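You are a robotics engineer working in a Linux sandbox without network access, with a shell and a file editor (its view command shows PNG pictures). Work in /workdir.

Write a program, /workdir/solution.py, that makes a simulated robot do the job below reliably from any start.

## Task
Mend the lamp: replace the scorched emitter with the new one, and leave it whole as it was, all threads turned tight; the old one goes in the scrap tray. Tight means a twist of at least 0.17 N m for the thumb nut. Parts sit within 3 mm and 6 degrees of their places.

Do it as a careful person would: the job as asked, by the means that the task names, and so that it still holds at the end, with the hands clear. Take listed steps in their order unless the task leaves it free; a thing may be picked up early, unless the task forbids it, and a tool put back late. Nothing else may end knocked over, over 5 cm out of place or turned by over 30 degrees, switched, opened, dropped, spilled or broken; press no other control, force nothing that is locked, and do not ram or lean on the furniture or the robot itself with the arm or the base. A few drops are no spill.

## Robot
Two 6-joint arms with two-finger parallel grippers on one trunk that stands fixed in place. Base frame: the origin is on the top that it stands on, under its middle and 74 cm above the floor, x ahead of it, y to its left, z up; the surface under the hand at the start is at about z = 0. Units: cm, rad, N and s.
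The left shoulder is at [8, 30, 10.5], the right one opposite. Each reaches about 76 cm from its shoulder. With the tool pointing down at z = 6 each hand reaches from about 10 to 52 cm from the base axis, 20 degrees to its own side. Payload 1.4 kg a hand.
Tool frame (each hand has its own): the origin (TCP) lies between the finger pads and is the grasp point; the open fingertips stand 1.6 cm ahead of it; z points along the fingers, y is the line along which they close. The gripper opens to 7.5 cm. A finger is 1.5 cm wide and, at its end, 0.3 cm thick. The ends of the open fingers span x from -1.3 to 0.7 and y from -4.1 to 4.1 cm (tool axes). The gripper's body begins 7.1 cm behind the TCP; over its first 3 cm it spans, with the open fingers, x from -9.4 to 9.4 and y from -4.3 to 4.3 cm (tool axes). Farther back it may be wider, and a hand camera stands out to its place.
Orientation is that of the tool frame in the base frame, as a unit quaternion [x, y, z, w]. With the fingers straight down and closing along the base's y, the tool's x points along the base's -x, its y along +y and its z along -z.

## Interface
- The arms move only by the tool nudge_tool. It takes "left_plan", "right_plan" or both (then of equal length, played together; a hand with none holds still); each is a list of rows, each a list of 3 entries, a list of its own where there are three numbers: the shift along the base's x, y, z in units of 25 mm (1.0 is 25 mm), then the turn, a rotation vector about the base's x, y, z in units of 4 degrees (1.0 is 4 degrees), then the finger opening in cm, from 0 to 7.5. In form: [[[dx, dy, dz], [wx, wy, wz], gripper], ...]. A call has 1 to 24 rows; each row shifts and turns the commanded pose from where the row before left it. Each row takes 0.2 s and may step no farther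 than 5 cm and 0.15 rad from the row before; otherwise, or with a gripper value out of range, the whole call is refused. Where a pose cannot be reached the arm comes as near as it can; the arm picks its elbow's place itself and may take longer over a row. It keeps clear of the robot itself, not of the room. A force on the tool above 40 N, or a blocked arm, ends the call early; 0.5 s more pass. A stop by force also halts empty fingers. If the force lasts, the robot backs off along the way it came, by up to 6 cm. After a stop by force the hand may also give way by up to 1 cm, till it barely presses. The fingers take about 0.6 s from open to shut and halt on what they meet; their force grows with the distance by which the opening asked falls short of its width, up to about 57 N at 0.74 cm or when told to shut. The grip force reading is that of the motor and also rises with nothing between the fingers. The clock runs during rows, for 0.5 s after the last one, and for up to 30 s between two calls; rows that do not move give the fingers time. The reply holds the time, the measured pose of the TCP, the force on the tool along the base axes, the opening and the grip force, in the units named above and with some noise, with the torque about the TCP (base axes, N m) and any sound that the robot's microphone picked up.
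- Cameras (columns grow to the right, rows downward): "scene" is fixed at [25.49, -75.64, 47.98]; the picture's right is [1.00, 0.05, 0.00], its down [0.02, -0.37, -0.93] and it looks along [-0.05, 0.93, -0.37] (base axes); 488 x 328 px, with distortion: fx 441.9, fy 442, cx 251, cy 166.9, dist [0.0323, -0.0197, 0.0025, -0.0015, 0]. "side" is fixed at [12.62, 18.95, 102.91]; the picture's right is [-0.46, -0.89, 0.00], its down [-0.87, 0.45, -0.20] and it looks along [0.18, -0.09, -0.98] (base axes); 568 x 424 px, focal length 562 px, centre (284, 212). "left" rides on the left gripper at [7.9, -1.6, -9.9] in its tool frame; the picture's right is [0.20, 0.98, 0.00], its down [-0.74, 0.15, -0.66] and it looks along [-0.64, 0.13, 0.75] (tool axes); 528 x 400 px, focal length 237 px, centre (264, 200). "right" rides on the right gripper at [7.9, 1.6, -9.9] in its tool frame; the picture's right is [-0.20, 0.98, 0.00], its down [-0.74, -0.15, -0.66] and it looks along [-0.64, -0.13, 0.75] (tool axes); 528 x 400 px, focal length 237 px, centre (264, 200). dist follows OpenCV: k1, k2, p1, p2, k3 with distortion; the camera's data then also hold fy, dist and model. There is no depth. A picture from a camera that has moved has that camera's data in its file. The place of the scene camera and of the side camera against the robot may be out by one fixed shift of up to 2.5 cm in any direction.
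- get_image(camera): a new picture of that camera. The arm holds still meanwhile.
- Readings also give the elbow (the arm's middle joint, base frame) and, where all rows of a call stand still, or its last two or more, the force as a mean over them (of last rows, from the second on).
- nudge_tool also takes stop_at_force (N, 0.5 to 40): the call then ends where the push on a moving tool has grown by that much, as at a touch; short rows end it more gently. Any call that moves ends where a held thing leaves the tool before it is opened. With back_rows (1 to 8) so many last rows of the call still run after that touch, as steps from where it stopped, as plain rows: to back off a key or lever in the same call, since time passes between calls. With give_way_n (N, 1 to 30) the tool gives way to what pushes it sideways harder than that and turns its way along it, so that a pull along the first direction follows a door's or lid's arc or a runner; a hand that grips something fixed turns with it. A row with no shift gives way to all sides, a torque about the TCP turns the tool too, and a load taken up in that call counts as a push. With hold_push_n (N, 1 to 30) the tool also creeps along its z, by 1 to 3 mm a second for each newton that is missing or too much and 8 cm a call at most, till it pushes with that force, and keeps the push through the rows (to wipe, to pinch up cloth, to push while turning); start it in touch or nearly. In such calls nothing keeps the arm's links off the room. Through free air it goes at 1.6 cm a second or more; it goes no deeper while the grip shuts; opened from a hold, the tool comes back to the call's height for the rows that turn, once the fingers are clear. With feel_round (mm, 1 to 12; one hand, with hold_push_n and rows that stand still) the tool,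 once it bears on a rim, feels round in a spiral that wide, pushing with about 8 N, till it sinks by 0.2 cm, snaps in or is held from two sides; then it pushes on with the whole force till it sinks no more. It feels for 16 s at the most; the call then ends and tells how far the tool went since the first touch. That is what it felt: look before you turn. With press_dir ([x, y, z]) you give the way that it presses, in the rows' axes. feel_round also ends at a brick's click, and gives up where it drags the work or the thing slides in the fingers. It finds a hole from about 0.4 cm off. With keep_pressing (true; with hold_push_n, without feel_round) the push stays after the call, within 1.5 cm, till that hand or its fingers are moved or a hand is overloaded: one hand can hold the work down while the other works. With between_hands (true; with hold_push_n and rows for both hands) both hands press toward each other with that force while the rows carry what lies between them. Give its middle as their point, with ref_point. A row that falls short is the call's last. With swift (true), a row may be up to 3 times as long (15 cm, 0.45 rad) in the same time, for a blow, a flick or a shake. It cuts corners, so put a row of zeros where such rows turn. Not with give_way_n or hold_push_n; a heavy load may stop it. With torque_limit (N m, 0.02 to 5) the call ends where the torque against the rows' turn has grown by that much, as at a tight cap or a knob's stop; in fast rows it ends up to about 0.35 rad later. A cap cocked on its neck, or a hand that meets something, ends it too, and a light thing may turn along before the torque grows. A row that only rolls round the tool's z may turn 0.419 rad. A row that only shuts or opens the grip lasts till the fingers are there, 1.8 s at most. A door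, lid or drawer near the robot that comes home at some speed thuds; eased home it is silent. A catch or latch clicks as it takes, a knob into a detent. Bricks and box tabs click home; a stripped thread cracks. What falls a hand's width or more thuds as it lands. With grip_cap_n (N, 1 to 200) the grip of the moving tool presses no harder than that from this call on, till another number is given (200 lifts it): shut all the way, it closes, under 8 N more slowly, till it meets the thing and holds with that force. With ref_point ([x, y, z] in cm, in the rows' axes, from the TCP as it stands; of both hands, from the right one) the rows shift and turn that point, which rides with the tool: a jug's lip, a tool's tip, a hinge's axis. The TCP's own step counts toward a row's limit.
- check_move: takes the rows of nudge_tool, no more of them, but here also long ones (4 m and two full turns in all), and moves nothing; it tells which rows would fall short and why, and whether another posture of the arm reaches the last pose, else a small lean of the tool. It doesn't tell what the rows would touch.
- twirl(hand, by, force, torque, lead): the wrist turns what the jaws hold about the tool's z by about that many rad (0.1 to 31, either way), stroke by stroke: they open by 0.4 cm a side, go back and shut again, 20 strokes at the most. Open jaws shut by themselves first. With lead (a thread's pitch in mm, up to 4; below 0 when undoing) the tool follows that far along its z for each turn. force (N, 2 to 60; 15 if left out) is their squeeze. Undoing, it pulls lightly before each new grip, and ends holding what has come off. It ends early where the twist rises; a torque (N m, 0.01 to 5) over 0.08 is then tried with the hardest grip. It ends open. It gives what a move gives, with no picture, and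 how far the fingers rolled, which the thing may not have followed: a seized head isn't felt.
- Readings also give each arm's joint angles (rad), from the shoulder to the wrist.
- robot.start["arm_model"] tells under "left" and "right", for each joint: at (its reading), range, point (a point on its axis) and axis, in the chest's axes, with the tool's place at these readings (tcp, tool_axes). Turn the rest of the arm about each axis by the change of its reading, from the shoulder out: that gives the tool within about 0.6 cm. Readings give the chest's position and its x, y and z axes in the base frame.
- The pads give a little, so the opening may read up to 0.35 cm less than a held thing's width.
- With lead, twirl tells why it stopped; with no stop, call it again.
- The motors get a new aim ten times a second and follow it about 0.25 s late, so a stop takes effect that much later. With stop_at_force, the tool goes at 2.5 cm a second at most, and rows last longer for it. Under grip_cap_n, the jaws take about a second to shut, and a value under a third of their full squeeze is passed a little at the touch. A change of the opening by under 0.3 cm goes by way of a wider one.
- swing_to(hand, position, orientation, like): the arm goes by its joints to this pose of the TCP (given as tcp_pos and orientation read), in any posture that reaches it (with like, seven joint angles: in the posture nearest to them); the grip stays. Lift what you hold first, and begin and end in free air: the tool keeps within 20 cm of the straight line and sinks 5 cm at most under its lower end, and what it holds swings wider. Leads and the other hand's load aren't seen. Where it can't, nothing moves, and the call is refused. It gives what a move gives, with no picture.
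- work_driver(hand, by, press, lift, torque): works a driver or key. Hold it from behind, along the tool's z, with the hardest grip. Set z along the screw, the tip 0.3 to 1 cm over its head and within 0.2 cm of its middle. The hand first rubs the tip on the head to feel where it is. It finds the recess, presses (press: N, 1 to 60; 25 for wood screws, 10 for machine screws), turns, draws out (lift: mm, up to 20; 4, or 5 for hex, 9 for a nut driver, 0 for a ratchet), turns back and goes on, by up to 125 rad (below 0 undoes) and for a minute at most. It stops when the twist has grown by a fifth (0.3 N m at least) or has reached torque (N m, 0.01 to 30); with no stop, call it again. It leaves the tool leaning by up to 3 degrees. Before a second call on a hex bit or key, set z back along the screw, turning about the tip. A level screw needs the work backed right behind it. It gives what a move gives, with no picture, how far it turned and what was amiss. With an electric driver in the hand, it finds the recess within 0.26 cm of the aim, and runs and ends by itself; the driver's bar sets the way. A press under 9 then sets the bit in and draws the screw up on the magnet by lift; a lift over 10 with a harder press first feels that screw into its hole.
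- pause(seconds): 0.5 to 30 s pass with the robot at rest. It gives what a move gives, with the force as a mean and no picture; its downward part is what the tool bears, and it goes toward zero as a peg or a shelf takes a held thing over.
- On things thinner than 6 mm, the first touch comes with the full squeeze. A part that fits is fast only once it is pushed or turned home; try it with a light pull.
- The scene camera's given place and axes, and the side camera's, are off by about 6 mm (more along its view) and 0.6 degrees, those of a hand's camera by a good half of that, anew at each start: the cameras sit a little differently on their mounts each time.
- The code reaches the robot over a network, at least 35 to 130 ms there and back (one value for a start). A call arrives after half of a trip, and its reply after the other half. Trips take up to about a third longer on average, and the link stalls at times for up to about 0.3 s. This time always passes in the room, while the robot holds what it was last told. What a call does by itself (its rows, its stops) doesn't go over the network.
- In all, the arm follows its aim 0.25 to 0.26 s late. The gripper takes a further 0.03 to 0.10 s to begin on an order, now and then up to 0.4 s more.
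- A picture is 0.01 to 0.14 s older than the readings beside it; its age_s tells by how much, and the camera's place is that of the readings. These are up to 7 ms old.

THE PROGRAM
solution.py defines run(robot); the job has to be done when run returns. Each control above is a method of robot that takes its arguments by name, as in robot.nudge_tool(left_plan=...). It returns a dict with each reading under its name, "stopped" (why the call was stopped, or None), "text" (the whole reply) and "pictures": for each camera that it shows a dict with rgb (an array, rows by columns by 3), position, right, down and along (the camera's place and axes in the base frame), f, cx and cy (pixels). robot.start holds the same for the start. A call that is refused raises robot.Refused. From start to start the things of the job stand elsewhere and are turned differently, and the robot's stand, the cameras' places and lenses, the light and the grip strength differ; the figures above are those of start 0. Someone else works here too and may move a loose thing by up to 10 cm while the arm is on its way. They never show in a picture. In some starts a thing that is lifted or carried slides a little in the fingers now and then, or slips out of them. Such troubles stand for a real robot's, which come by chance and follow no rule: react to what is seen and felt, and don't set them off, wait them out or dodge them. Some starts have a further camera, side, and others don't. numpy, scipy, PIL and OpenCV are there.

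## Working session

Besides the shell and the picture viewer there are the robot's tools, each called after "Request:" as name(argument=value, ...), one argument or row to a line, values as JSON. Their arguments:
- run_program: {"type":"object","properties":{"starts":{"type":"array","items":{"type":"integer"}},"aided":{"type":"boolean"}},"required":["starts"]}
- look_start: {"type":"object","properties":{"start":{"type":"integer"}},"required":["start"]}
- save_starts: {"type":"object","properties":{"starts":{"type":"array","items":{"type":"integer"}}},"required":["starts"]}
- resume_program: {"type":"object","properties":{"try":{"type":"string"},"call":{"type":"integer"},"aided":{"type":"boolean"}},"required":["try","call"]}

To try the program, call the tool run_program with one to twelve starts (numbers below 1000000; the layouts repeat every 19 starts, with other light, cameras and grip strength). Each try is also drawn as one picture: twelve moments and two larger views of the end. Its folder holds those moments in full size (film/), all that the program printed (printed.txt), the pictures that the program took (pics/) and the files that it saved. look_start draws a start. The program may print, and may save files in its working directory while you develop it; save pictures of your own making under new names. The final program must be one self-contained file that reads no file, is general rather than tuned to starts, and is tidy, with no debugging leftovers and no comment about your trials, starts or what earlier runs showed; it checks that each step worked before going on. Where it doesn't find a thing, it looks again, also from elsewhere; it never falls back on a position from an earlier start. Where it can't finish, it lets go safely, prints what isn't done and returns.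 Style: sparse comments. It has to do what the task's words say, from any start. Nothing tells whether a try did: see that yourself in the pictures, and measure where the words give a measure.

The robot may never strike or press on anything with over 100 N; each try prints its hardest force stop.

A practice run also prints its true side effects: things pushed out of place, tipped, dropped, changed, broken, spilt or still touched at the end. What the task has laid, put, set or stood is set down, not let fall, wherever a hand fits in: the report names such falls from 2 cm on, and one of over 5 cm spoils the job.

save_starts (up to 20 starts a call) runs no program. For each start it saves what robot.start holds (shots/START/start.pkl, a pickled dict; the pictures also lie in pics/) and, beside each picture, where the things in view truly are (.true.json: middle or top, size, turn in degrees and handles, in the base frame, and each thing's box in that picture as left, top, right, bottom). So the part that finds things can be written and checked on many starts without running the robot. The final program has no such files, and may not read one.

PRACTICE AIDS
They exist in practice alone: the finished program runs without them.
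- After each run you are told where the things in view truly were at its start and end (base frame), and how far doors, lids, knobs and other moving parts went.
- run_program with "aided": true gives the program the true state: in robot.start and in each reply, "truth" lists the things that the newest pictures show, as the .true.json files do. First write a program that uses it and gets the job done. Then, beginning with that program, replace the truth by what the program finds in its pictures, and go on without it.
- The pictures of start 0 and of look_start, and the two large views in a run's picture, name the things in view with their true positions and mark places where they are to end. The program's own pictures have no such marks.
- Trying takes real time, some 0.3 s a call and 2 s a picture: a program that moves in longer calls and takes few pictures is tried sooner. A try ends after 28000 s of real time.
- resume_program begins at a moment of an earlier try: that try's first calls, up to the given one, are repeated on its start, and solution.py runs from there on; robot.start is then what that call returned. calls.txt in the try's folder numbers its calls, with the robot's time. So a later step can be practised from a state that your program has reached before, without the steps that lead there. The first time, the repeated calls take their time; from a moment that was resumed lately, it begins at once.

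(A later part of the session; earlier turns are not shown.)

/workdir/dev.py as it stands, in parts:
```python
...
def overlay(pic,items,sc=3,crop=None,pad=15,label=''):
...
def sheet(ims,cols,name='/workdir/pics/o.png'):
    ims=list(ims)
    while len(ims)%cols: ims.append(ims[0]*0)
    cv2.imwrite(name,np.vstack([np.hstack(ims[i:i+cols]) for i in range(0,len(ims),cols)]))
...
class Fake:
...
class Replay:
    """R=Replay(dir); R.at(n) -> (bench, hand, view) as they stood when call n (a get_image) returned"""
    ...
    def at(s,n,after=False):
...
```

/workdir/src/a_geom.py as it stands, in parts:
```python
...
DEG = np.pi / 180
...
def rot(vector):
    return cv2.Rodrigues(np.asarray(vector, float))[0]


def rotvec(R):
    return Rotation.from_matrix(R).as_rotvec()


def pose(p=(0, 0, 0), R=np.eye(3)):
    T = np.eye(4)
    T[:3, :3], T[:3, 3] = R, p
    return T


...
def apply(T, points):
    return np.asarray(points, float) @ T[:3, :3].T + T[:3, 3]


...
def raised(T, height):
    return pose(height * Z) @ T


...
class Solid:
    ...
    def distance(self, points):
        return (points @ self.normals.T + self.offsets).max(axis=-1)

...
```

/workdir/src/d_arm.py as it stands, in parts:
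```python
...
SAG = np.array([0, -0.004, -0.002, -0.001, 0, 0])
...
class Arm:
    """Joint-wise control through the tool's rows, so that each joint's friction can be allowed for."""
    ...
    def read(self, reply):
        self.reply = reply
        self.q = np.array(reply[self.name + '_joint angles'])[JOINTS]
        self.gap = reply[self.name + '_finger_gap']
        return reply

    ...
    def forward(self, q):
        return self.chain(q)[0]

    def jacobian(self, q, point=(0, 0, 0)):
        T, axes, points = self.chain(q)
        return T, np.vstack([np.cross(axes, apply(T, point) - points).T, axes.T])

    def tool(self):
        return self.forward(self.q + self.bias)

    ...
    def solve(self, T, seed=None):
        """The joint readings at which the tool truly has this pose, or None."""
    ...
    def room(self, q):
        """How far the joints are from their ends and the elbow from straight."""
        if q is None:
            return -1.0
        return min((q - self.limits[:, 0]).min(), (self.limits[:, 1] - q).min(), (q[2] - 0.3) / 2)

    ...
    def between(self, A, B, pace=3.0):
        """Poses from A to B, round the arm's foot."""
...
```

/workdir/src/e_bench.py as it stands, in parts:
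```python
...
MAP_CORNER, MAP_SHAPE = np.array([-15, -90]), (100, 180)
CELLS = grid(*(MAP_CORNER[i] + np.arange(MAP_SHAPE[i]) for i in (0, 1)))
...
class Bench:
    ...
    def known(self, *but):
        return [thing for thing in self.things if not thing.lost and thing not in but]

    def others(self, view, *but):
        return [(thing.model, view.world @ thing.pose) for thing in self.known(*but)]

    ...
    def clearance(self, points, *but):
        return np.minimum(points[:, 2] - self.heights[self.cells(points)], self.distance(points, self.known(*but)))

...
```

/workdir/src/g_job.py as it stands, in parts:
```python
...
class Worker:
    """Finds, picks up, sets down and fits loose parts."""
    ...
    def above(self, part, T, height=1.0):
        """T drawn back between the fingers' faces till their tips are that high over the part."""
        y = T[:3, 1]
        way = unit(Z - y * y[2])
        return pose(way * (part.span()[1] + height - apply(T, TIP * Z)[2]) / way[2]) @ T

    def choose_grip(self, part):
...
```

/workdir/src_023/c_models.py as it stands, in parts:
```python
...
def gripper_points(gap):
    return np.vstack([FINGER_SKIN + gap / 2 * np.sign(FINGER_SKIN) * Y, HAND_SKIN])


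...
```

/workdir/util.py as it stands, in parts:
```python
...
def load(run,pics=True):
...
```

```bash
cd /workdir && cat >> dev.py <<'E'
def commands(run):
    """per nudge call: (n, q before, joint commands per row (incl. SAG), q after)"""
    L=load(glob.glob(f'/workdir/runs/{run}*')[0],pics=False);st=L[0][2]
    for p in st['pictures'].values(): p['rgb']=cv2.imdecode(np.frombuffer(p['rgb'],np.uint8),1)
    name=[k['camera'] for n,k,o in L if n=='get_image'][-1];a=Arm(Fake(st),name);T=a.sent.copy();qc=a.q;out=[]
    for i,(n,k,o) in enumerate(L):
        q0=a.q
        if n=='swing_to': T=pose(k['position'],Rotation.from_quat(k['orientation']).as_matrix());a.read(o)
        if n=='nudge_tool' and name+'_plan' in k:
            C=[]
            for d,w,g in k[name+'_plan']:
                T=pose(T[:3,3]+2.5*np.array(d),rot(np.array(w)*4*DEG)@T[:3,:3]);s=a.solve(T,qc);qc=qc if s is None else s;C.append(qc)
            a.read(o);out.append((i,q0,np.array(C),a.q))
    return a,out
E
cat > y6.py <<'E'
from dev import *
import sys
a,C=commands(sys.argv[1]);np.set_printoptions(precision=0,linewidth=200)
f=lambda x:' '.join('%4d'%round(v*1000) for v in x)
for n,q0,c,q1 in C:
    if int(sys.argv[2])<=n<=int(sys.argv[3]):
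        if len(c) in(3,5): print(n,len(c),'want',f(c[-1]-SAG-q0),'|kick',f(c[-2]-SAG-q0),'|got',f(q1-q0))
        else: print(n,len(c),'move',f(q1-q0),'|lag ',f(c[-1]-SAG-q1))
E
python3 y6.py 024_start112 526 612
```

```text
526 7 move   -2  -10 -126  139    0   -2 |lag     2  -17   -7    2    0    2
527 24 move -230  131 -127    0    3 2316 |lag   -10  -26   40  -34    8   13
528 1 move    0    0    0    0    0    4 |lag   -10  -26   40  -34    8    9
530 5 want   -7   -9   24  -17    2    0 |kick  -34  -46   41  -34   29    0 |got   -9   -4   12   -7    4   -2
532 3 want    7   -4    9   -7    0    0 |kick   30  -41   54  -57    0    0 |got    7   -1    0    0   -2    0
533 6 move    2    1   74  -78    2    0 |lag    -3    9   31  -30    3    6
535 5 want   -5    0   18  -17   -2    0 |kick  -24    0   35  -34  -23    0 |got   -6   -1    1   -7   -2    0
537 5 want    0    0   17   -9    0    0 |kick    0    0   34  -63    0    0 |got    2    0    0   -5    0    0
539 5 want    2    0   16   -3    0    0 |kick   13    0   33  -48    0    0 |got    0    1    0    5    0    0
541 5 want    0    0   17   -9    0    0 |kick    0    0   34  -63    0    0 |got    0    0    0   -2    0    0
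543 5 want    2    0   17   -6    0    0 |kick   16    0   34  -56    0    0 |got    2    0    2    2    0    0
544 9 move    0    0 -134  141    0    0 |lag     0  -13    4   -8    0    0
545 6 move    0   -1   40  -45    0    0 |lag     0  -17   42  -33    3    7
547 5 want    0   -4   30  -19    0    0 |kick    0  -43   47  -36    0    0 |got    0   -4   15   -9    0    0
549 3 want    0    0   11   -8    0    0 |kick    0    0   61  -62    0    0 |got    0    2    6   -5    0    0
550 6 move   -2    0   70  -79    0    2 |lag     3   15   32  -25    0    7
552 5 want    0    5   18  -13    0    0 |kick    0   36   35  -30    0    0 |got    2   10    0    0    0   -2
554 5 want    0   -7   19  -13    0    0 |kick    0  -47   36  -30    0    0 |got    2   -1    0   -1    0    0
555 1 move   -2    0    0    5    4   -2 |lag     0   -6   19  -17   -4    2
556 3 want   14   15   22  -29  -16  -72 |kick   14   15   22  -29  -16  -72 |got    3    1    0   -4    0  -22
557 1 move    0    0    0    2    0    0 |lag     0    0    0   -2    0    0
558 7 move    0    0 -140  148    1    0 |lag     0  -14    2   -7   -1    0
559 8 move -213  -96  171  -89   -3   22 |lag   -11  -20   35  -28  -15    8
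561 5 want   -8   -5   21  -16   -3    0 |kick  -18  -47   38  -33  -26    0 |got   -3    0    5   -3    0    0
563 5 want    0   -5   15   -9   -1   -3 |kick    0  -49   32  -63  -24  -19 |got    2   -3    4   -5   -2   -1
564 7 move   -4    7   73  -75    2   -2 |lag    -3   17   32  -30    1   -6
566 5 want    0    0   17  -16    0    0 |kick    0    0   34  -33    0    0 |got    2    0    0   -4   -2    2
568 5 want    0    0   16  -12    0    0 |kick    0    0   33  -71    0    0 |got    0    0    0   -9    0   -2
570 5 want    0    0   16   -2    0    0 |kick    0    0   33  -46    0    0 |got    2    0    0    4    0    0
572 5 want    0    0   16   -7    0    0 |kick    0    0   33  -57    0    0 |got    1    0    2    2    0    2
574 5 want    0    0   16   -7    0    0 |kick    0    0   33  -58    0    0 |got    0    0    0    0    0    0
575 9 move    0   -2 -133  144    0    0 |lag     0  -22    6  -11    0    0
576 8 move  215   93  -68  -26   -2    8 |lag     5    8   39  -30    4   11
578 5 want   -4   -9   21  -16    2    0 |kick  -22  -56   38  -33   27    0 |got   -2   -4    2   -1    0    0
579 7 move   -3    0   71  -84    2   -1 |lag    -3    0   44  -31    5   -6
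581 5 want   -5    0   30  -17    0    0 |kick  -25    0   47  -34    0    0 |got   -4    0   11   -4   -2    1
583 5 want    2    0   19  -11    2    0 |kick   17    0   36  -68   29    0 |got    6    0    0   -5    4    0
585 5 want    0    0   19   -7    0    0 |kick    0    0   36  -57    0    0 |got    0    0    2   -2    0    0
587 5 want    0    0   17   -4   -1    0 |kick    0    0   34  -51  -23    0 |got    0    0    0    6    0    0
589 5 want    0    0   17  -10   -1    0 |kick    0    0   34  -65  -25    0 |got    0    0    0   -2   -2    0
590 9 move    0    0 -140  148    0    0 |lag     0  -13   10  -15    0    0
591 6 move    0    0   45  -50    2   -1 |lag    -2  -25   46  -35    0   -8
593 5 want    0   -6   32  -22    0    0 |kick    0  -54   49  -39    0    0 |got   -2   -2    7   -6   -2    0
595 5 want    0   -4   25  -15    0    0 |kick    0  -54   42  -32    0    0 |got    2   -1    0    0    0    1
597 5 want    0   -2   24  -15    0    0 |kick    0  -52   41  -32    0    0 |got    0    0    0    0    0    0
599 5 want    0   -3   25  -14    0    0 |kick    0  -53   42  -31    0    0 |got    0   -2    5   -3    0    0
601 5 want    0    0   19  -10    0    0 |kick    0    0   36  -66    0    0 |got    0    0    0   -4    0    0
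602 5 want    0    8  -66   65    0    0 |kick    0    8  -66   65    0    0 |got    0    2  -69   72    0    0
603 6 move    1   -2   52  -56    0   -1 |lag    -3  -13   51  -37    1   -4
605 5 want    0    0   36  -24    0    0 |kick    0    0   53  -41    0    0 |got    0    0   11  -10    0    1
607 5 want    0   -2   27  -13    0    0 |kick    0  -53   44  -30    0    0 |got   -1    0    0    0    0    0
609 5 want    0   -2   27  -13    0    0 |kick    0  -54   44  -30    0    0 |got    0   -2    0    0    0    0
611 5 want   -2    0   26  -13    0    0 |kick  -16    0   43  -30    0    0 |got   -2    0    5    0    0    0
```

```bash
cd /workdir && cat > y7.py <<'E'
from dev import *
import sys
f=lambda x:' '.join('%4.0f'%(v*1000) for v in x)
for run in sys.argv[1:]:
  a,C=commands(run);print(run);rows=[]
  for n,q0,c,q1 in C:
    if len(c)>=6:
        d=c[-3]-c[-6];s=np.where((abs(d)>0.03)&(np.sign(c[-3]-c[-4])==np.sign(d)),np.sign(d),0);lag=c[-1]-SAG-q1
        rows.append((n,np.where(s>0,lag,np.nan),np.where(s<0,lag,np.nan)))
  for lo in range(0,700,100):
    r=[x for x in rows if lo<=x[0]<lo+100]
    if r:
        p,m=np.nanmedian([x[1] for x in r],0),np.nanmedian([x[2] for x in r],0);print(lo,'\tmid',f((p+m)/2),'| half',f((p-m)/2))
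E
python3 y7.py 024_start112 024_start111 023_start106 024_start100 024_start116 2>/dev/null
```

```text
024_start112
0 	mid   -1   -0   -3   -1   -3    6 | half    7   13   16    8   18   22
100 	mid   -2    5   -1    0  nan    7 | half    5   20   16   10  nan   21
200 	mid   15   -4    4   -4  -53  nan | half   23   19   19   13   58  nan
300 	mid   -0   -1  nan   -5  nan   -4 | half    6   16  nan    9  nan   24
400 	mid   -1    1   10  -13  nan   -1 | half    6   20   16   12  nan   22
500 	mid    1  nan   17  -18  nan   -7 | half    6  nan   14   10  nan   28
600 	mid  nan  nan  nan  nan  nan  nan | half  nan  nan  nan  nan  nan  nan
024_start111
0 	mid   -0   -3   -0    2   -2   -8 | half    7   18   19   13   12   20
100 	mid    2   -3    5    5  nan  -11 | half    5   18   16   14  nan   21
200 	mid  nan   -5    8    4  nan   -5 | half  nan   21   12   12  nan   15
300 	mid    6   -7    3    6  nan    5 | half   10   21   19   15  nan   23
400 	mid    7  nan   14    4  nan    7 | half   10  nan   12   11  nan   25
500 	mid  nan  nan   16    3  nan  nan | half  nan  nan   20   16  nan  nan
600 	mid    4  -21   16    3  nan   -2 | half   12   23   15   11  nan   11
023_start106
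0 	mid   -0    2   -2   -0   -3    5 | half    6   15   17   16   15   23
100 	mid    0   -2   -0   -0  nan    6 | half    5   17   17   14  nan   24
200 	mid    0    1   -1   -1  nan   -7 | half    6   18   18   15  nan   26
300 	mid    1    2    0    0  nan   -6 | half    6   19   17   16  nan   23
400 	mid    3    5   -2    0  nan   -5 | half    6   21   15   13  nan   23
024_start100
0 	mid   -0   -0    2   -1    1   -7 | half    6   16   16   12   18   23
100 	mid   -4    4   -5    5  nan   -7 | half    6   19   19   13  nan   22
024_start116
0 	mid   -2    1   -3    3    2   -9 | half    8   18   18   14   16   26
100 	mid   -0   -5    8   -1  nan  -10 | half    5   13   15   14  nan   27
```

```bash
cd /workdir && sed -n '530,532p' runs/024_start112/calls.txt | cut -c1-500; python3 -c "
from util import *
L=load('runs/024_start112',False);print(L[530][2]['text']);print(list(L[530][2].keys()))
for n in (3,100,200,300,400,500,600,650):
    o=next(x[2] for x in L[n:] if x[0]=='nudge_tool');print(o['right_joint angles'],o['right_force'])
L=load('runs/023_start106',False);print(L[250][1],L[250][2]['text'][:900])
"
```

```text
530 879.1 s nudge_tool
531 879.2 s get_image
532 880.8 s nudge_tool
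time_s: 879.1
left_tcp_pos: [34.06, 16.61, 11.5]
left_orientation: [-0.24, 0.97, 0.009, -0.034]
left_force: [-2.2, 1.2, -1.8]
left_torque: [-0.03, 0.0, 0.01]
left_finger_gap: 3.76
left_grasp_force: 0.1
left_joint angles: [0.33, 0.319, 0.0, 1.506, 1.382, 1.55, 0.815]
left_elbow: [15.68, 26.71, 35.6]
right_tcp_pos: [25.63, -39.99, 15.18]
right_orientation: [0.221, 0.975, -0.003, -0.007]
right_force: [-0.7, -0.3, 0.7]
right_torque: [-0.01, -0.03, 0.01]
right_finger_gap: 7.5
right_grasp_force: 0.1
right_joint angles: [-0.463, -0.016, 0.0, 1.737, 1.433, 1.58, -0.017]
right_elbow: [7.38, -30.7, 36.88]
left joints allow a turn about the tool's z of: [2.967, -1.222]
chest position: [-0.0, -0.01, 10.5]
chest axes: [[1.0, 0.0, 0.0], [0.0, 1.0, 0.0], [0.0, 0.0, 1.0]]
['stopped', 'text', 'time_s', 'left_tcp_pos', 'left_orientation', 'left_force', 'left_torque', 'left_finger_gap', 'left_grasp_force', 'left_joint angles', 'left_elbow', 'right_tcp_pos', 'right_orientation', 'right_force', 'right_torque', 'right_finger_gap', 'right_grasp_force', 'right_joint angles', 'right_elbow', "left joints allow a turn about the tool's z of", 'chest position', 'chest axes', 'pictures', 'state']
[0.555, -0.253, 0.0, 1.77, 1.26, 1.567, 0.03] [2.2, 0.8, 2.2]
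[-0.463, -0.016, 0.0, 1.737, 1.428, 1.578, -0.023] [-0.1, -0.1, -1.2]
[-0.463, -0.016, 0.0, 1.737, 1.429, 1.578, -0.019] [-0.3, 0.4, 0.4]
[-0.463, -0.016, 0.0, 1.737, 1.431, 1.58, -0.019] [0.0, 1.2, -0.1]
[-0.463, -0.016, 0.0, 1.737, 1.431, 1.58, -0.017] [0.3, -0.1, -0.3]
[-0.463, -0.016, 0.0, 1.737, 1.433, 1.58, -0.017] [-0.2, 0.2, 0.0]
[-0.463, -0.016, 0.0, 1.737, 1.433, 1.58, -0.017] [0.4, 0.3, 0.2]
[-0.463, -0.016, 0.0, 1.737, 1.433, 1.58, -0.017] [0.4, 0.2, 0.3]
{'hand': 'left', 'position': [33.129673583150094, 34.92827516047787, 5.902656303738661], 'like': [-0.208, 0.166, 0.0, 1.909, 1.019, 1.518, -0.024], 'orientation': [-0.09108147826690002, 0.9951195547391202, -0.02309923561767584, 0.03012741951130764]} time_s: 476.7
left_tcp_pos: [33.02, 34.92, 5.76]
left_orientation: [-0.091, 0.995, -0.023, 0.027]
left_force: [1.4, -0.1, -0.4]
left_torque: [-0.03, 0.05, 0.0]
left_finger_gap: 1.5
left_grasp_force: 0.0
left_joint angles: [-0.208, 0.166, 0.0, 1.909, 1.019, 1.518, -0.024]
left_elbow: [12.2, 31.29, 36.51]
right_tcp_pos: [25.83, -39.83, 15.17]
right_orientation: [0.234, 0.972, -0.005, -0.007]
right_force: [-0.4, 0.9, -0.6]
right_torque: [-0.05, -0.07, 0.03]
right_finger_gap: 7.49
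right_grasp_force: 0.0
right_joint angles: [-0.456, -0.012, 0.0, 1.735, 1.429, 1.581, 0.017]
right_elbow: [7.51, -30.69, 36.9]
chest position: [0.0, -0.01, 10.5]
chest axes: [[1.0, 0.0, 0.0], [0.0, 1.0, 0.0], [0.0, 0.0, 1.0]]
```

```bash
cd /workdir && cat > y8.py <<'E'
from dev import *
import sys
for run in ('024_start112','024_start111','023_start106'):
    a,C=commands(run);L=load('runs/'+run,False);name=a.name
    rows=[k[name+'_plan'] for n,k,o in L[(251 if '106' in run else 0):560] if n=='nudge_tool' and name+'_plan' in k]
    q=[c for c in C if c[0]<560][-1][3];J=a.jacobian(q)[1];print(run,sum(map(len,rows)))
    def go(mode,d):
        T=a.forward(C[0][1])
        for call in rows:
            for s,w,g in call:
                s,w=np.array(s),np.array(w)
                if mode=='row': s,w=s.round(d),w.round(d)
                T=pose(T[:3,3]+2.5*s,rot(w*4*DEG)@T[:3,:3])
                if mode=='absrow': T=pose(T[:3,3].round(d-2),Rotation.from_quat(Rotation.from_matrix(T[:3,:3]).as_quat().round(d)).as_matrix())
            if mode=='call': T=pose(T[:3,3].round(d-2),Rotation.from_quat(Rotation.from_matrix(T[:3,:3]).as_quat().round(d)).as_matrix())
        return T
    T0=go('',0)
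    for m,d in (('row',2),('row',3),('absrow',3),('absrow',4),('call',3),('call',4)):
        T=go(m,d);print(m,d,(1000*np.linalg.solve(J,np.r_[T[:3,3]-T0[:3,3],rotvec(T[:3,:3]@T0[:3,:3].T)])).round())
E
python3 y8.py
```

```text
024_start112 2934
row 2 [ 3.  4.  4. -5. -6. -6.]
row 3 [-0. -1.  4. -3. -1. -2.]
absrow 3 [102.  58. -97.  33.   1.  96.]
absrow 4 [  0.   7. -19.  15.  -2.  -4.]
call 3 [-23.  36. -75.  48.   1.  -8.]
call 4 [-1.  2. -5.  2.  1. -2.]
024_start111 2871
row 2 [-12. -89. 142. -72.   2. -13.]
row 3 [ 1. -0.  1. -2.  1. -0.]
absrow 3 [-16. 119. -97.  15. -32. -46.]
absrow 4 [ -7.  18. -23.   4.   4.  -2.]
call 3 [ 15. -40.  99. -70.   0.   2.]
call 4 [ 0. -0.  3. -5. -0.  0.]
023_start106 1288
row 2 [ 17.   1.  18. -18.   2.   5.]
row 3 [-0. -1.  1.  0. -0. -3.]
absrow 3 [  70.   77. -202.  138.    3.   44.]
absrow 4 [-6. -0. -1. -2.  0. -9.]
call 3 [11. -7.  7. -7. -1. 13.]
call 4 [-1.  2. -2.  0. -2. -0.]
```

```bash
cd /workdir && sed -n '/STEP tighten/,/STEP check the lamp/p' runs/024_start111/out.txt | awk '$3=="turn"{printf "%s:%s ",$4,$6} $3=="nut"{printf "\n[h %s] ",$5}'; echo; sed -n '/STEP check the lamp/,$p' runs/024_start111/out.txt | cut -c1-100 | uniq -w 45 | head -24; grep -B8 "slid in" runs/024_start111/out.txt | cut -c1-100; sed -n '/STEP put the sco/,/STEP fit/p' runs/024_start112/out.txt | cut -c1-100 | uniq -w 45 | tail -12
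```

```text
[h 0.059] 
[h 0.061] 
[h 0.03] 
[h 0.063] 0.83:0.55 
[h 0.282] 
[h 0.281] 
[h 0.276] 
[h 0.285] 
[h 0.255] 
[h 0.251] 
[h 0.253] 0.83:0.13 0.72:0.1 0.59:0.15 0.5:0.14 0.4:0.15 0.31:0.17 0.23:0.15 0.14:0.16 0.06:0.11 -0.07:0.11 -0.2:0.16 -0.28:0.18 -0.35:0.15 -0.44:0.12 -0.56:0.16 -0.64:0.17 -0.72:0.15 -0.81:0.17 -0.88:0.12 -1.0:0.13 -1.11:0.1 -1.24:0.18 -1.31:0.22 -1.38:0.18 -1.45:0.19 0.9:0.05 
[h 0.216] 
[h 0.219] 
[h 0.211] 0.74:0.2 0.67:0.15 0.58:0.18 0.51:0.2 0.44:0.18 0.37:0.22 0.3:0.21 0.23:0.22 0.16:0.19 0.09:0.22 0.02:0.23 -0.05:0.19 -0.12:0.2 -0.19:0.23 -0.26:0.24 -0.33:0.26 
[h 0.108] 
[h 0.08] 
[h 0.024] 
[h 0.015] 
[h 0.029] 
[h 0.052] 
[h 0.052] 0.83:0.45 
[h 0.21] 
[h 0.211] 
[h 0.208] 
[h 0.196] 
[h 0.187] 
[h 0.205] 
[h 0.195] 0.83:0.25 0.69:0.27 0.54:0.26 0.38:0.28 0.24:0.33 0.14:0.34 0.05:0.31 -0.07:0.37 -0.14:0.38 -0.21:0.35 -0.29:0.33 -0.39:0.39 -0.46:0.34 -0.55:0.35 -0.64:0.39 -0.71:0.43 -0.78:0.43 -0.85:0.43 -0.92:0.42 -0.99:0.4 -1.06:0.47 
[h 0.077] 
[h 0.108] 
[h 0.057] 
[h 0.089] 
[h 0.066] 
[h 0.084] 0.83:0.49 
644 974 STEP check the lamp
646 977 lamp 0.79 235 [ 0.04 -0.2  -0.    0.29 -0.04 -0.14]
646 977 seated window frame [ 0.07 -0.03  0.03  0.37 -0.24 -0.01]
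646 977 judge window frame True 0.83 1.0 0.62 82 [28.37 -5.36  6.23] 0
647 977 lamp 0.81 411 [ 0.05 -0.19  0.01  0.37 -0.08 -0.15]
647 977 judge thumb nut True 0.61 0.93 1.0 24 [28.29 -1.92  7.28] 0
647 977 nut 0.165 0.079 [ -0.45  -3.93  -3.73   0.1   -0.09 -56.31]
648 977 lamp 0.81 411 [ 0.04 -0.19  0.01  0.38 -0.08 -0.14]
648 977 judge thumb nut True 0.65 0.92 1.0 25 [28.31 -8.7   7.3 ] 0
648 977 nut 0.079 0.097 [-2.73  0.03 -3.81  0.14  0.03 43.88]
648 977 STEP check the scrap tray
650 981 judge scrap tray True 0.79 0.98 0.91 65 [ 33.78 -24.75  -0.19] 1
650 981 judge scrap tray True 0.78 0.93 0.88 61 [ 33.79 -24.74  -0.2 ] 1
650 981 judge scrap tray True 0.78 0.98 0.91 61 [ 33.79 -24.74  -0.2 ] 1
652 984 judge scrap tray True 0.78 0.94 0.89 61 [ 33.69 -24.56  -0.12] 0
652 984 judge scrap tray True 0.78 0.98 0.89 61 [ 33.69 -24.56  -0.11] 0
654 989 judge scrap tray True 0.79 1.0 0.9 60 [ 33.92 -24.62  -0.43] 1
654 989 judge scrap tray True 0.79 1.0 0.9 59 [ 33.92 -24.62  -0.44] 1
654 989 judge scrap tray True 0.79 1.0 0.9 60 [ 33.92 -24.62  -0.43] 1
654 989 judge scrap tray True 0.79 1.0 0.9 59 [ 33.92 -24.62  -0.43] 1
657 998 judge scrap tray True 0.78 0.98 0.92 63 [ 34.01 -24.83  -0.27] 0
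657 998 judge scrap tray True 0.79 0.98 0.92 64 [ 34.01 -24.82  -0.26] 0
659 1004 judge scrap tray True 0.76 0.86 0.67 50 [ 33.86 -24.44   0.32] 1
659 1004 judge scrap tray True 0.61 0.75 0.63 31 [ 33.31 -24.36   0.98] 1
379 614 lamp 0.65 343 [ 0.08 -0.02 -0.05  0.16  0.23 -0.1 ]
379 614 miss [-0.    0.04  0.05  1.87  0.48 -0.01]
381 616 judge thumb nut True 0.64 0.93 0.7 16 [28.81 -8.71  8.19] 1
381 616 lamp 0.65 348 [ 0.08 -0.01 -0.03  0.15  0.24 -0.03]
381 616 miss [-0.38 -0.06  0.43 -0.91  0.66  0.01]
383 618 judge thumb nut True 0.63 0.95 0.69 16 [28.36 -8.87  8.18] 1
383 618 lamp 0.63 348 [ 0.13 -0.06 -0.06  0.1   0.22 -0.31]
383 618 miss [ 0.09  0.08  0.45 -0.69 -0.18 -0.  ]
383 618 TROUBLE the thumb nut slid in the fingers
170 356 at [ 0.05 -0.   -0.3  -0.53 -0.14  0.29]
172 359 closed 3.55 3.6
175 367 judge scrap tray True 0.7 0.97 0.82 44 [36.58 -9.25  0.48] 1
177 372 down -0.19 0.5
180 376 judge scorched emitter False 0.32 0.63 0.99 3 [36.23 -9.21  0.88] 16
180 376 judge scorched emitter True 0.55 0.9 0.68 14 [ 36.75 -10.85   0.77] 180
180 376 judge scorched emitter True 0.55 0.91 0.69 14 [ 36.75 -10.84   0.77] 180
180 376 judge scorched emitter True 0.55 0.86 0.72 13 [ 36.75 -10.84   0.77] 180
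180 376 judge scorched emitter True 0.55 0.91 0.69 12 [ 36.75 -10.83   0.78] 180
180 376 judge scorched emitter True 0.64 0.71 1.0 32 [36.27 -9.39  2.  ] 180
180 376 FOUND scorched emitter [36.27 -9.4   1.6 ] 11 180
180 376 STEP fit the new emitter
```

```bash
cd /workdir && cat > show.py <<'E'
from dev import *
import sys
# show.py scale cols run:call[,call..] ...
ims=[]
for a in sys.argv[3:]:
    run,calls=a.split(':');R=Replay(run)
    for n in map(int,calls.split(',')):
        n=min(R.shots,key=lambda s:abs(s-n));b,h,v=R.at(n,True)
        ims.append(overlay(v,[(t.model,v.world@t.pose,b.others(v,t)) for t in b.things if t.pose is not None],float(sys.argv[1]),label=f'{run} {n}'))
sheet(ims,int(sys.argv[2]))
E
python3 show.py 1.3 2 024_start111:650,383 024_start112:180 024_start100:22
```

```text
(no output)
```

View /workdir/pics/o.png

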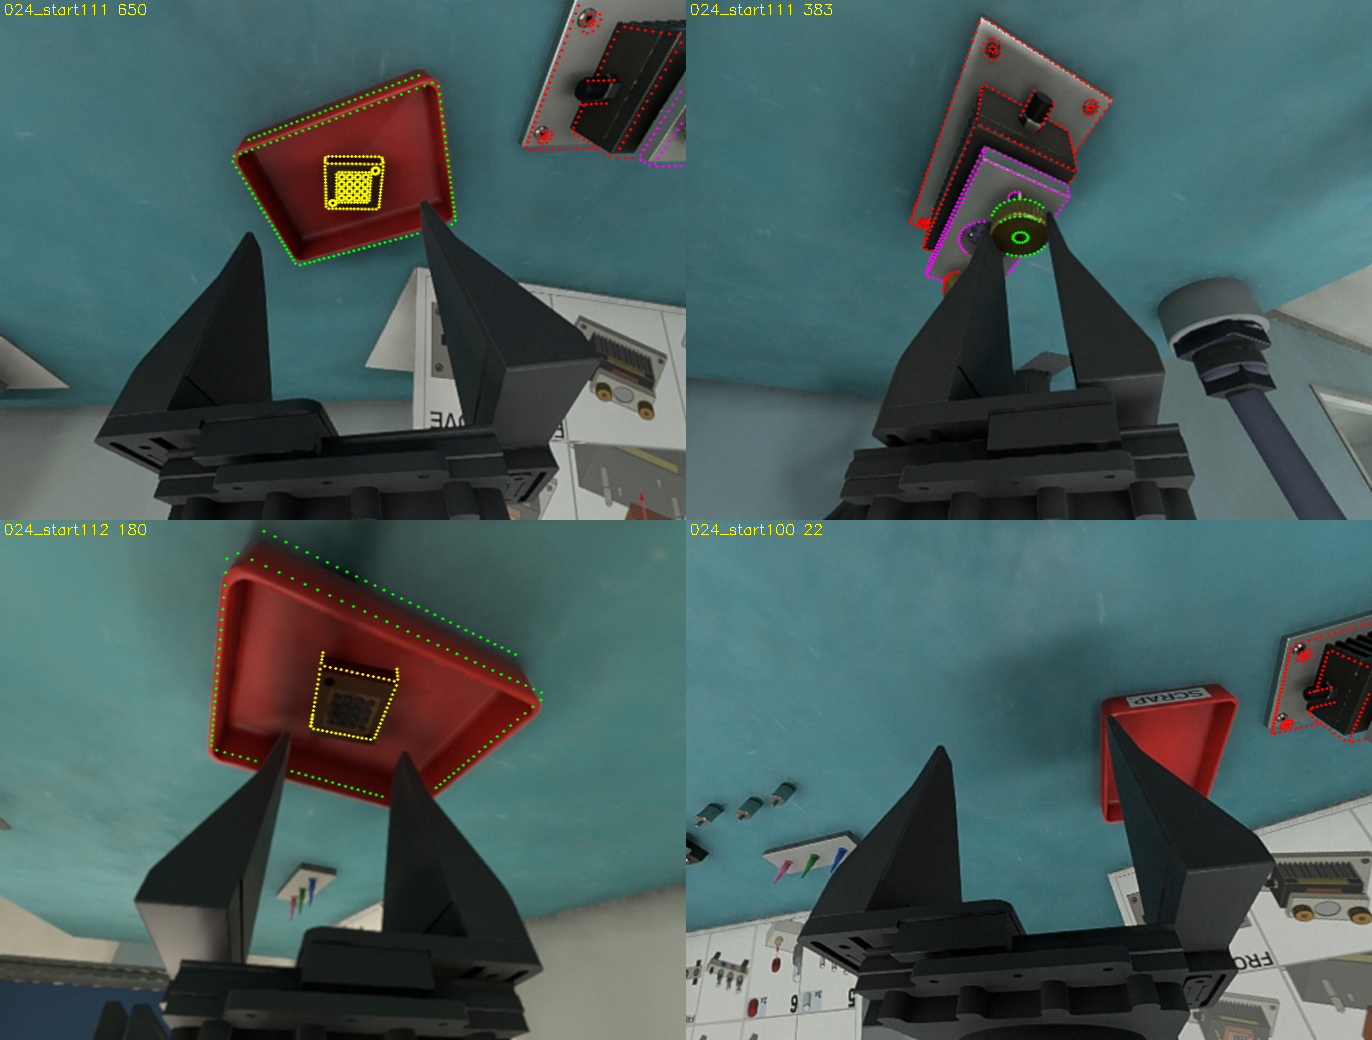

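```bash
cd /workdir && cat > nuts.py <<'E'
import sys,glob
for run in sys.argv[1:]:
  for d in sorted(glob.glob(f'runs/{run}*')):
    print(d[5:]);ang=None;tot=0;hs=[];name=None;pulls=[]
    for l in open(d+'/out.txt'):
        w=l.split()
        if len(w)<3: continue
        if w[2] in('STEP','DONE'):
            if name and 'nut' in name and 'tighten' not in name: print('  ',name[:22],'%.1f'%tot,' '.join(hs),pulls)
            name=' '.join(w[3:]);tot=0;hs=[];pulls=[];ang=-1.7 if 'off' in name else 1.7;last='-'
        if w[2]=='nut': last='%d'%round(100*float(w[4]))
        if w[2]=='pull': pulls.append(float(w[3]))
        if w[2]=='turn':
            a=float(w[3])
            if float(w[7])<3: tot+=abs(a-ang);hs.append(last)
            ang=a
E
python3 nuts.py 023_start106 024
```

```text
023_start106
   take off the first thu 40.8 17 18 13 17 25 26 48 50 64 49 56 73 [0.09, 0.1, 0.04, 0.09, 1.13]
   take off the second th 40.8 6 12 16 22 27 33 38 41 49 55 59 65 [0.03, 0.07, 0.79]
   screw on the first thu 36.5 - 58 55 45 44 38 31 23 23 14 8 [0.07]
   screw on the second th 37.4 - 59 54 47 42 36 30 25 20 16 11 [0.06]
024_start100
   take off the first thu 40.8 3 4 10 15 20 25 31 37 43 48 53 59 [1.02]
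   take off the second th 40.8 2 7 14 19 24 30 34 40 46 51 55 62 [0.05, 0.92]
024_start111
   take off the first thu 40.8 1 5 11 16 21 26 31 37 42 49 55 61 [0.08, 1.11]
   take off the second th 40.8 3 9 14 19 24 29 36 41 46 51 56 62 [0.07, 0.93]
   screw on the first thu 31.5 - 54 47 40 34 26 25 23 15 5 [0.01]
   screw on the second th 40.8 - 65 61 54 49 43 39 34 25 21 18 9 [0.09, 0.06]
024_start112
   take off the first thu 40.8 5 10 17 22 28 33 39 46 51 56 61 67 [-0.01, 0.06, 1.08]
   take off the second th 40.8 3 10 15 19 26 30 36 43 47 52 59 62 [0.08, 1.16]
   screw on the first thu 42.1 - - - 65 64 56 59 45 45 43 34 30 22 12 6 [1.18, 1.12, 0.12, 0.09, 0.08]
   screw on the second th 37.4 - 49 44 38 33 26 21 15 12 10 10 [0.07]
024_start116
   take off the first thu 40.8 1 6 12 18 22 28 34 39 44 49 56 60 [0.03, 0.84]
   take off the second th 40.8 2 9 14 20 25 31 37 42 47 54 59 65 [0.01, 1.16]
```

```bash
cd /workdir && for s in 111 112; do echo == $s; sed -n '/STEP fit/,/STEP tighten/p' runs/024_start$s/out.txt | awk '$3=="miss"||$3=="held"||$3=="at"||$3=="pull"||$3=="seated"||$3=="STEP"||$3=="aside"' | cut -d' ' -f1,3- | cut -c1-60 | tr -s ' ' | paste - - | column -t -s$'\t'; done
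```

```text
== 111
== 112bash: column: command not found
bash: column: command not found
```

```bash
cd /workdir && cat > servo.py <<'E'
import sys,glob,re
for run in sys.argv[1:]:
  for d in sorted(glob.glob(f'runs/{run}*')):
    print('\n==',d[5:],end='')
    for l in open(d+'/out.txt'):
        w=l.split()
        if len(w)<3: continue
        v=[float(x) for x in re.findall(r'-?\d+\.\d*',l)]
        if w[2]=='held': print('\n'+w[0],'held',*v,end=' : ')
        if w[2]=='miss': print('(%d %d %d)'%tuple(round(100*x) for x in v[:3]),end='')
        if w[2]=='pull' and v[0]>0.45: print(' OFF ',end='')
        if w[2]=='seated': print(' seated',*v[:3],end='')
        if w[2]=='TROUBLE': print(' '.join(w[2:]),end='')
E
python3 servo.py 024_start111 024_start112
```

```text
== 024_start111 OFF  OFF 
191 held -0.01 0.27 0.19 0.5 : (31 34 369)(21 35 81)(29 27 153)(4 5 122)(17 10 67)(1 11 67)(4 2 40)(7 6 63)(22 2 73)(2 28 71)(-6 -3 79)(11 10 77)(-1 4 80)(-2 3 14)(-2 -2 13) seated 0.0 0.06 0.06
234 held 0.01 0.12 0.1 0.7 : (48 21 258)(52 21 212)(-8 17 212)(7 5 229)(11 26 198)(-1 3 205)(2 5 110)(5 -3 12) seated 0.05 0.01 0.03
275 held 0.13 -0.13 0.24 1.7 : (-22 8 103)(-25 0 36)(5 -5 32)(5 -5 31)(0 0 34)(-3 3 1)
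367 held 0.23 -0.21 0.45 2.1 : (-33 -12 121)(-21 -4 89)(0 1 2)(0 5 6)(-2 6 7)(0 4 5)(-38 -6 43)(9 8 45)TROUBLE the thumb nut slid in the fingers
385 held 0.28 -0.32 0.43 8.8 : 
406 held 0.15 -0.44 0.07 2.3 : (-22 3 110)(-36 -29 25)(-1 -3 24)(1 -3 2) seated 0.07 -0.03 0.03TROUBLE the scorched emitter cannot be gripped where it lies
== 024_start112 OFF  OFF 
190 held 0.01 -0.2 0.4 0.2 : (-1 -3 400)(2 -9 136)(-3 -1 59)(-22 -11 83)(5 -6 88)(4 -6 87)(3 -7 86)(4 -4 87)(-4 2 37)(-2 0 13) seated -0.02 0.03 0.14
223 held 0.01 -0.15 0.15 0.3 : (8 -11 281)(9 -5 248)(6 4 186)(2 -2 184)(-3 1 136)(3 0 9) seated 0.04 -0.01 0.08
253 held -0.03 -0.28 0.24 2.6 : (-4 -8 141)(-7 -5 78)(-13 5 61)(6 -3 12)(-12 -5 58)(-10 -2 28)(7 -5 26)(6 2 30)(0 1 30)(1 2 3) OFF 
276 held -0.0 -0.16 0.05 8.0 : (-2 -19 137)(-8 12 112)(-2 9 47)(-10 -31 30)(7 -2 38)(5 -2 38)(0 13 14) OFF 
293 held 0.01 -0.12 0.04 11.6 : 
316 held -0.39 0.17 0.22 2.5 : (0 7 152)(26 5 94)(-6 26 69)(-7 7 33)(-7 -10 34)(-1 0 36)(1 1 9)
433 held 0.07 -0.38 0.36 2.0 : (-16 3 163)(-16 -10 101)(-9 -6 59)(-8 -22 66)(23 0 33)(-3 -4 32)(-2 2 -7)TROUBLE the hand does not come to the thumb nutTROUBLE the hand does not come to the thumb nutTROUBLE the hand does not come to the thumb nutTROUBLE the hand does not come to the thumb nutTROUBLE the hand does not come to the thumb nutTROUBLE the hand does not come to the thumb nutTROUBLE the hand does not come to the thumb nutTROUBLE the hand does not come to the thumb nut
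```

```bash
cd /workdir && cat >> dev.py <<'E'
def chartpic(b,sc=5):
    im=np.zeros(MAP_SHAPE+(3,),np.uint8);im[...,2]=np.clip(b.heights*10,0,255);im[b.bare]=(90,90,0);im[~b.seen]=(120,0,60)
    im[(b.distance(CELLS+.3*Z,b.known())<0).reshape(MAP_SHAPE)]=(0,255,255)
    im=cv2.resize(im[::-1,::-1],None,fx=sc,fy=sc,interpolation=0)
    for x in range(0,80,10): cv2.putText(im,str(x),(0,sc*(84-x)+4),0,.4,(255,255,255))
    for y in range(-80,90,20): cv2.putText(im,str(y),(sc*(89-y)-8,10),0,.4,(255,255,255))
    return im
E
cat > y9.py <<'E'
from dev import *
ims=[]
for r,n in(('024_start100',150),('024_start111',150),('024_start112',150),('024_start116',161)):
    R=Replay(r);b,h,v=R.at(min(R.shots,key=lambda s:abs(s-n)),True);ims.append(chartpic(b,4))
sheet(ims,2)
w=Worker(h);g,wd,op=w.choose_grip(b.new);goal=w.above(b.new,b.new.pose@g);pts=gripper_points(op)
for T in h.between(h.tool(),goal,2.5):
    lift=next((l for l in np.arange(0,16,.4) if b.clearance(apply(raised(T,l),pts)).min()>1.6),99)
    P=apply(raised(T,lift-.4),pts);print(T[:3,3].round(1),round(lift,1),P[b.clearance(P).argmin()].round(1),round(h.room(h.solve(raised(T,lift))),2))
E
python3 y9.py
```

```text
[ 36.7 -22.9   4.8] 1.2 [ 39.5 -23.5   4.4] 0.41
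[ 37.  -20.7   4.8] 1.6 [ 39.6 -21.    4.3] 0.38
[ 37.2 -18.5   4.7] 1.6 [ 39.9 -19.5   4.2] 0.37
[ 37.3 -16.3   4.6] 0.0 [ 40.1 -17.5   4.2] 0.42
[ 37.2 -14.    4.5] 0.4 [ 33.9 -12.3   6.6] 0.39
[ 36.9 -11.7   4.4] 4.0 [ 34.  -11.6   6.4] 0.24
[36.4 -9.3  4.3] 4.0 [33.8 -9.3  6.3] 0.22
[35.8 -7.   4.2] 4.0 [33.2 -6.8  6.2] 0.2
[35.  -4.6  4.1] 4.4 [32.4 -4.4  6.6] 0.16
[34.  -2.3  4.1] 7.2 [31.4 -2.   9.3] 0.01
[32.9  0.   4. ] 1.6 [30.2  0.4  6.5] 0.22
[31.5  2.3  3.9] 0.8 [29.   2.7  2.7] 0.22
[30.   4.5  3.8] 0.8 [32.4  3.9  2.6] 0.18
```

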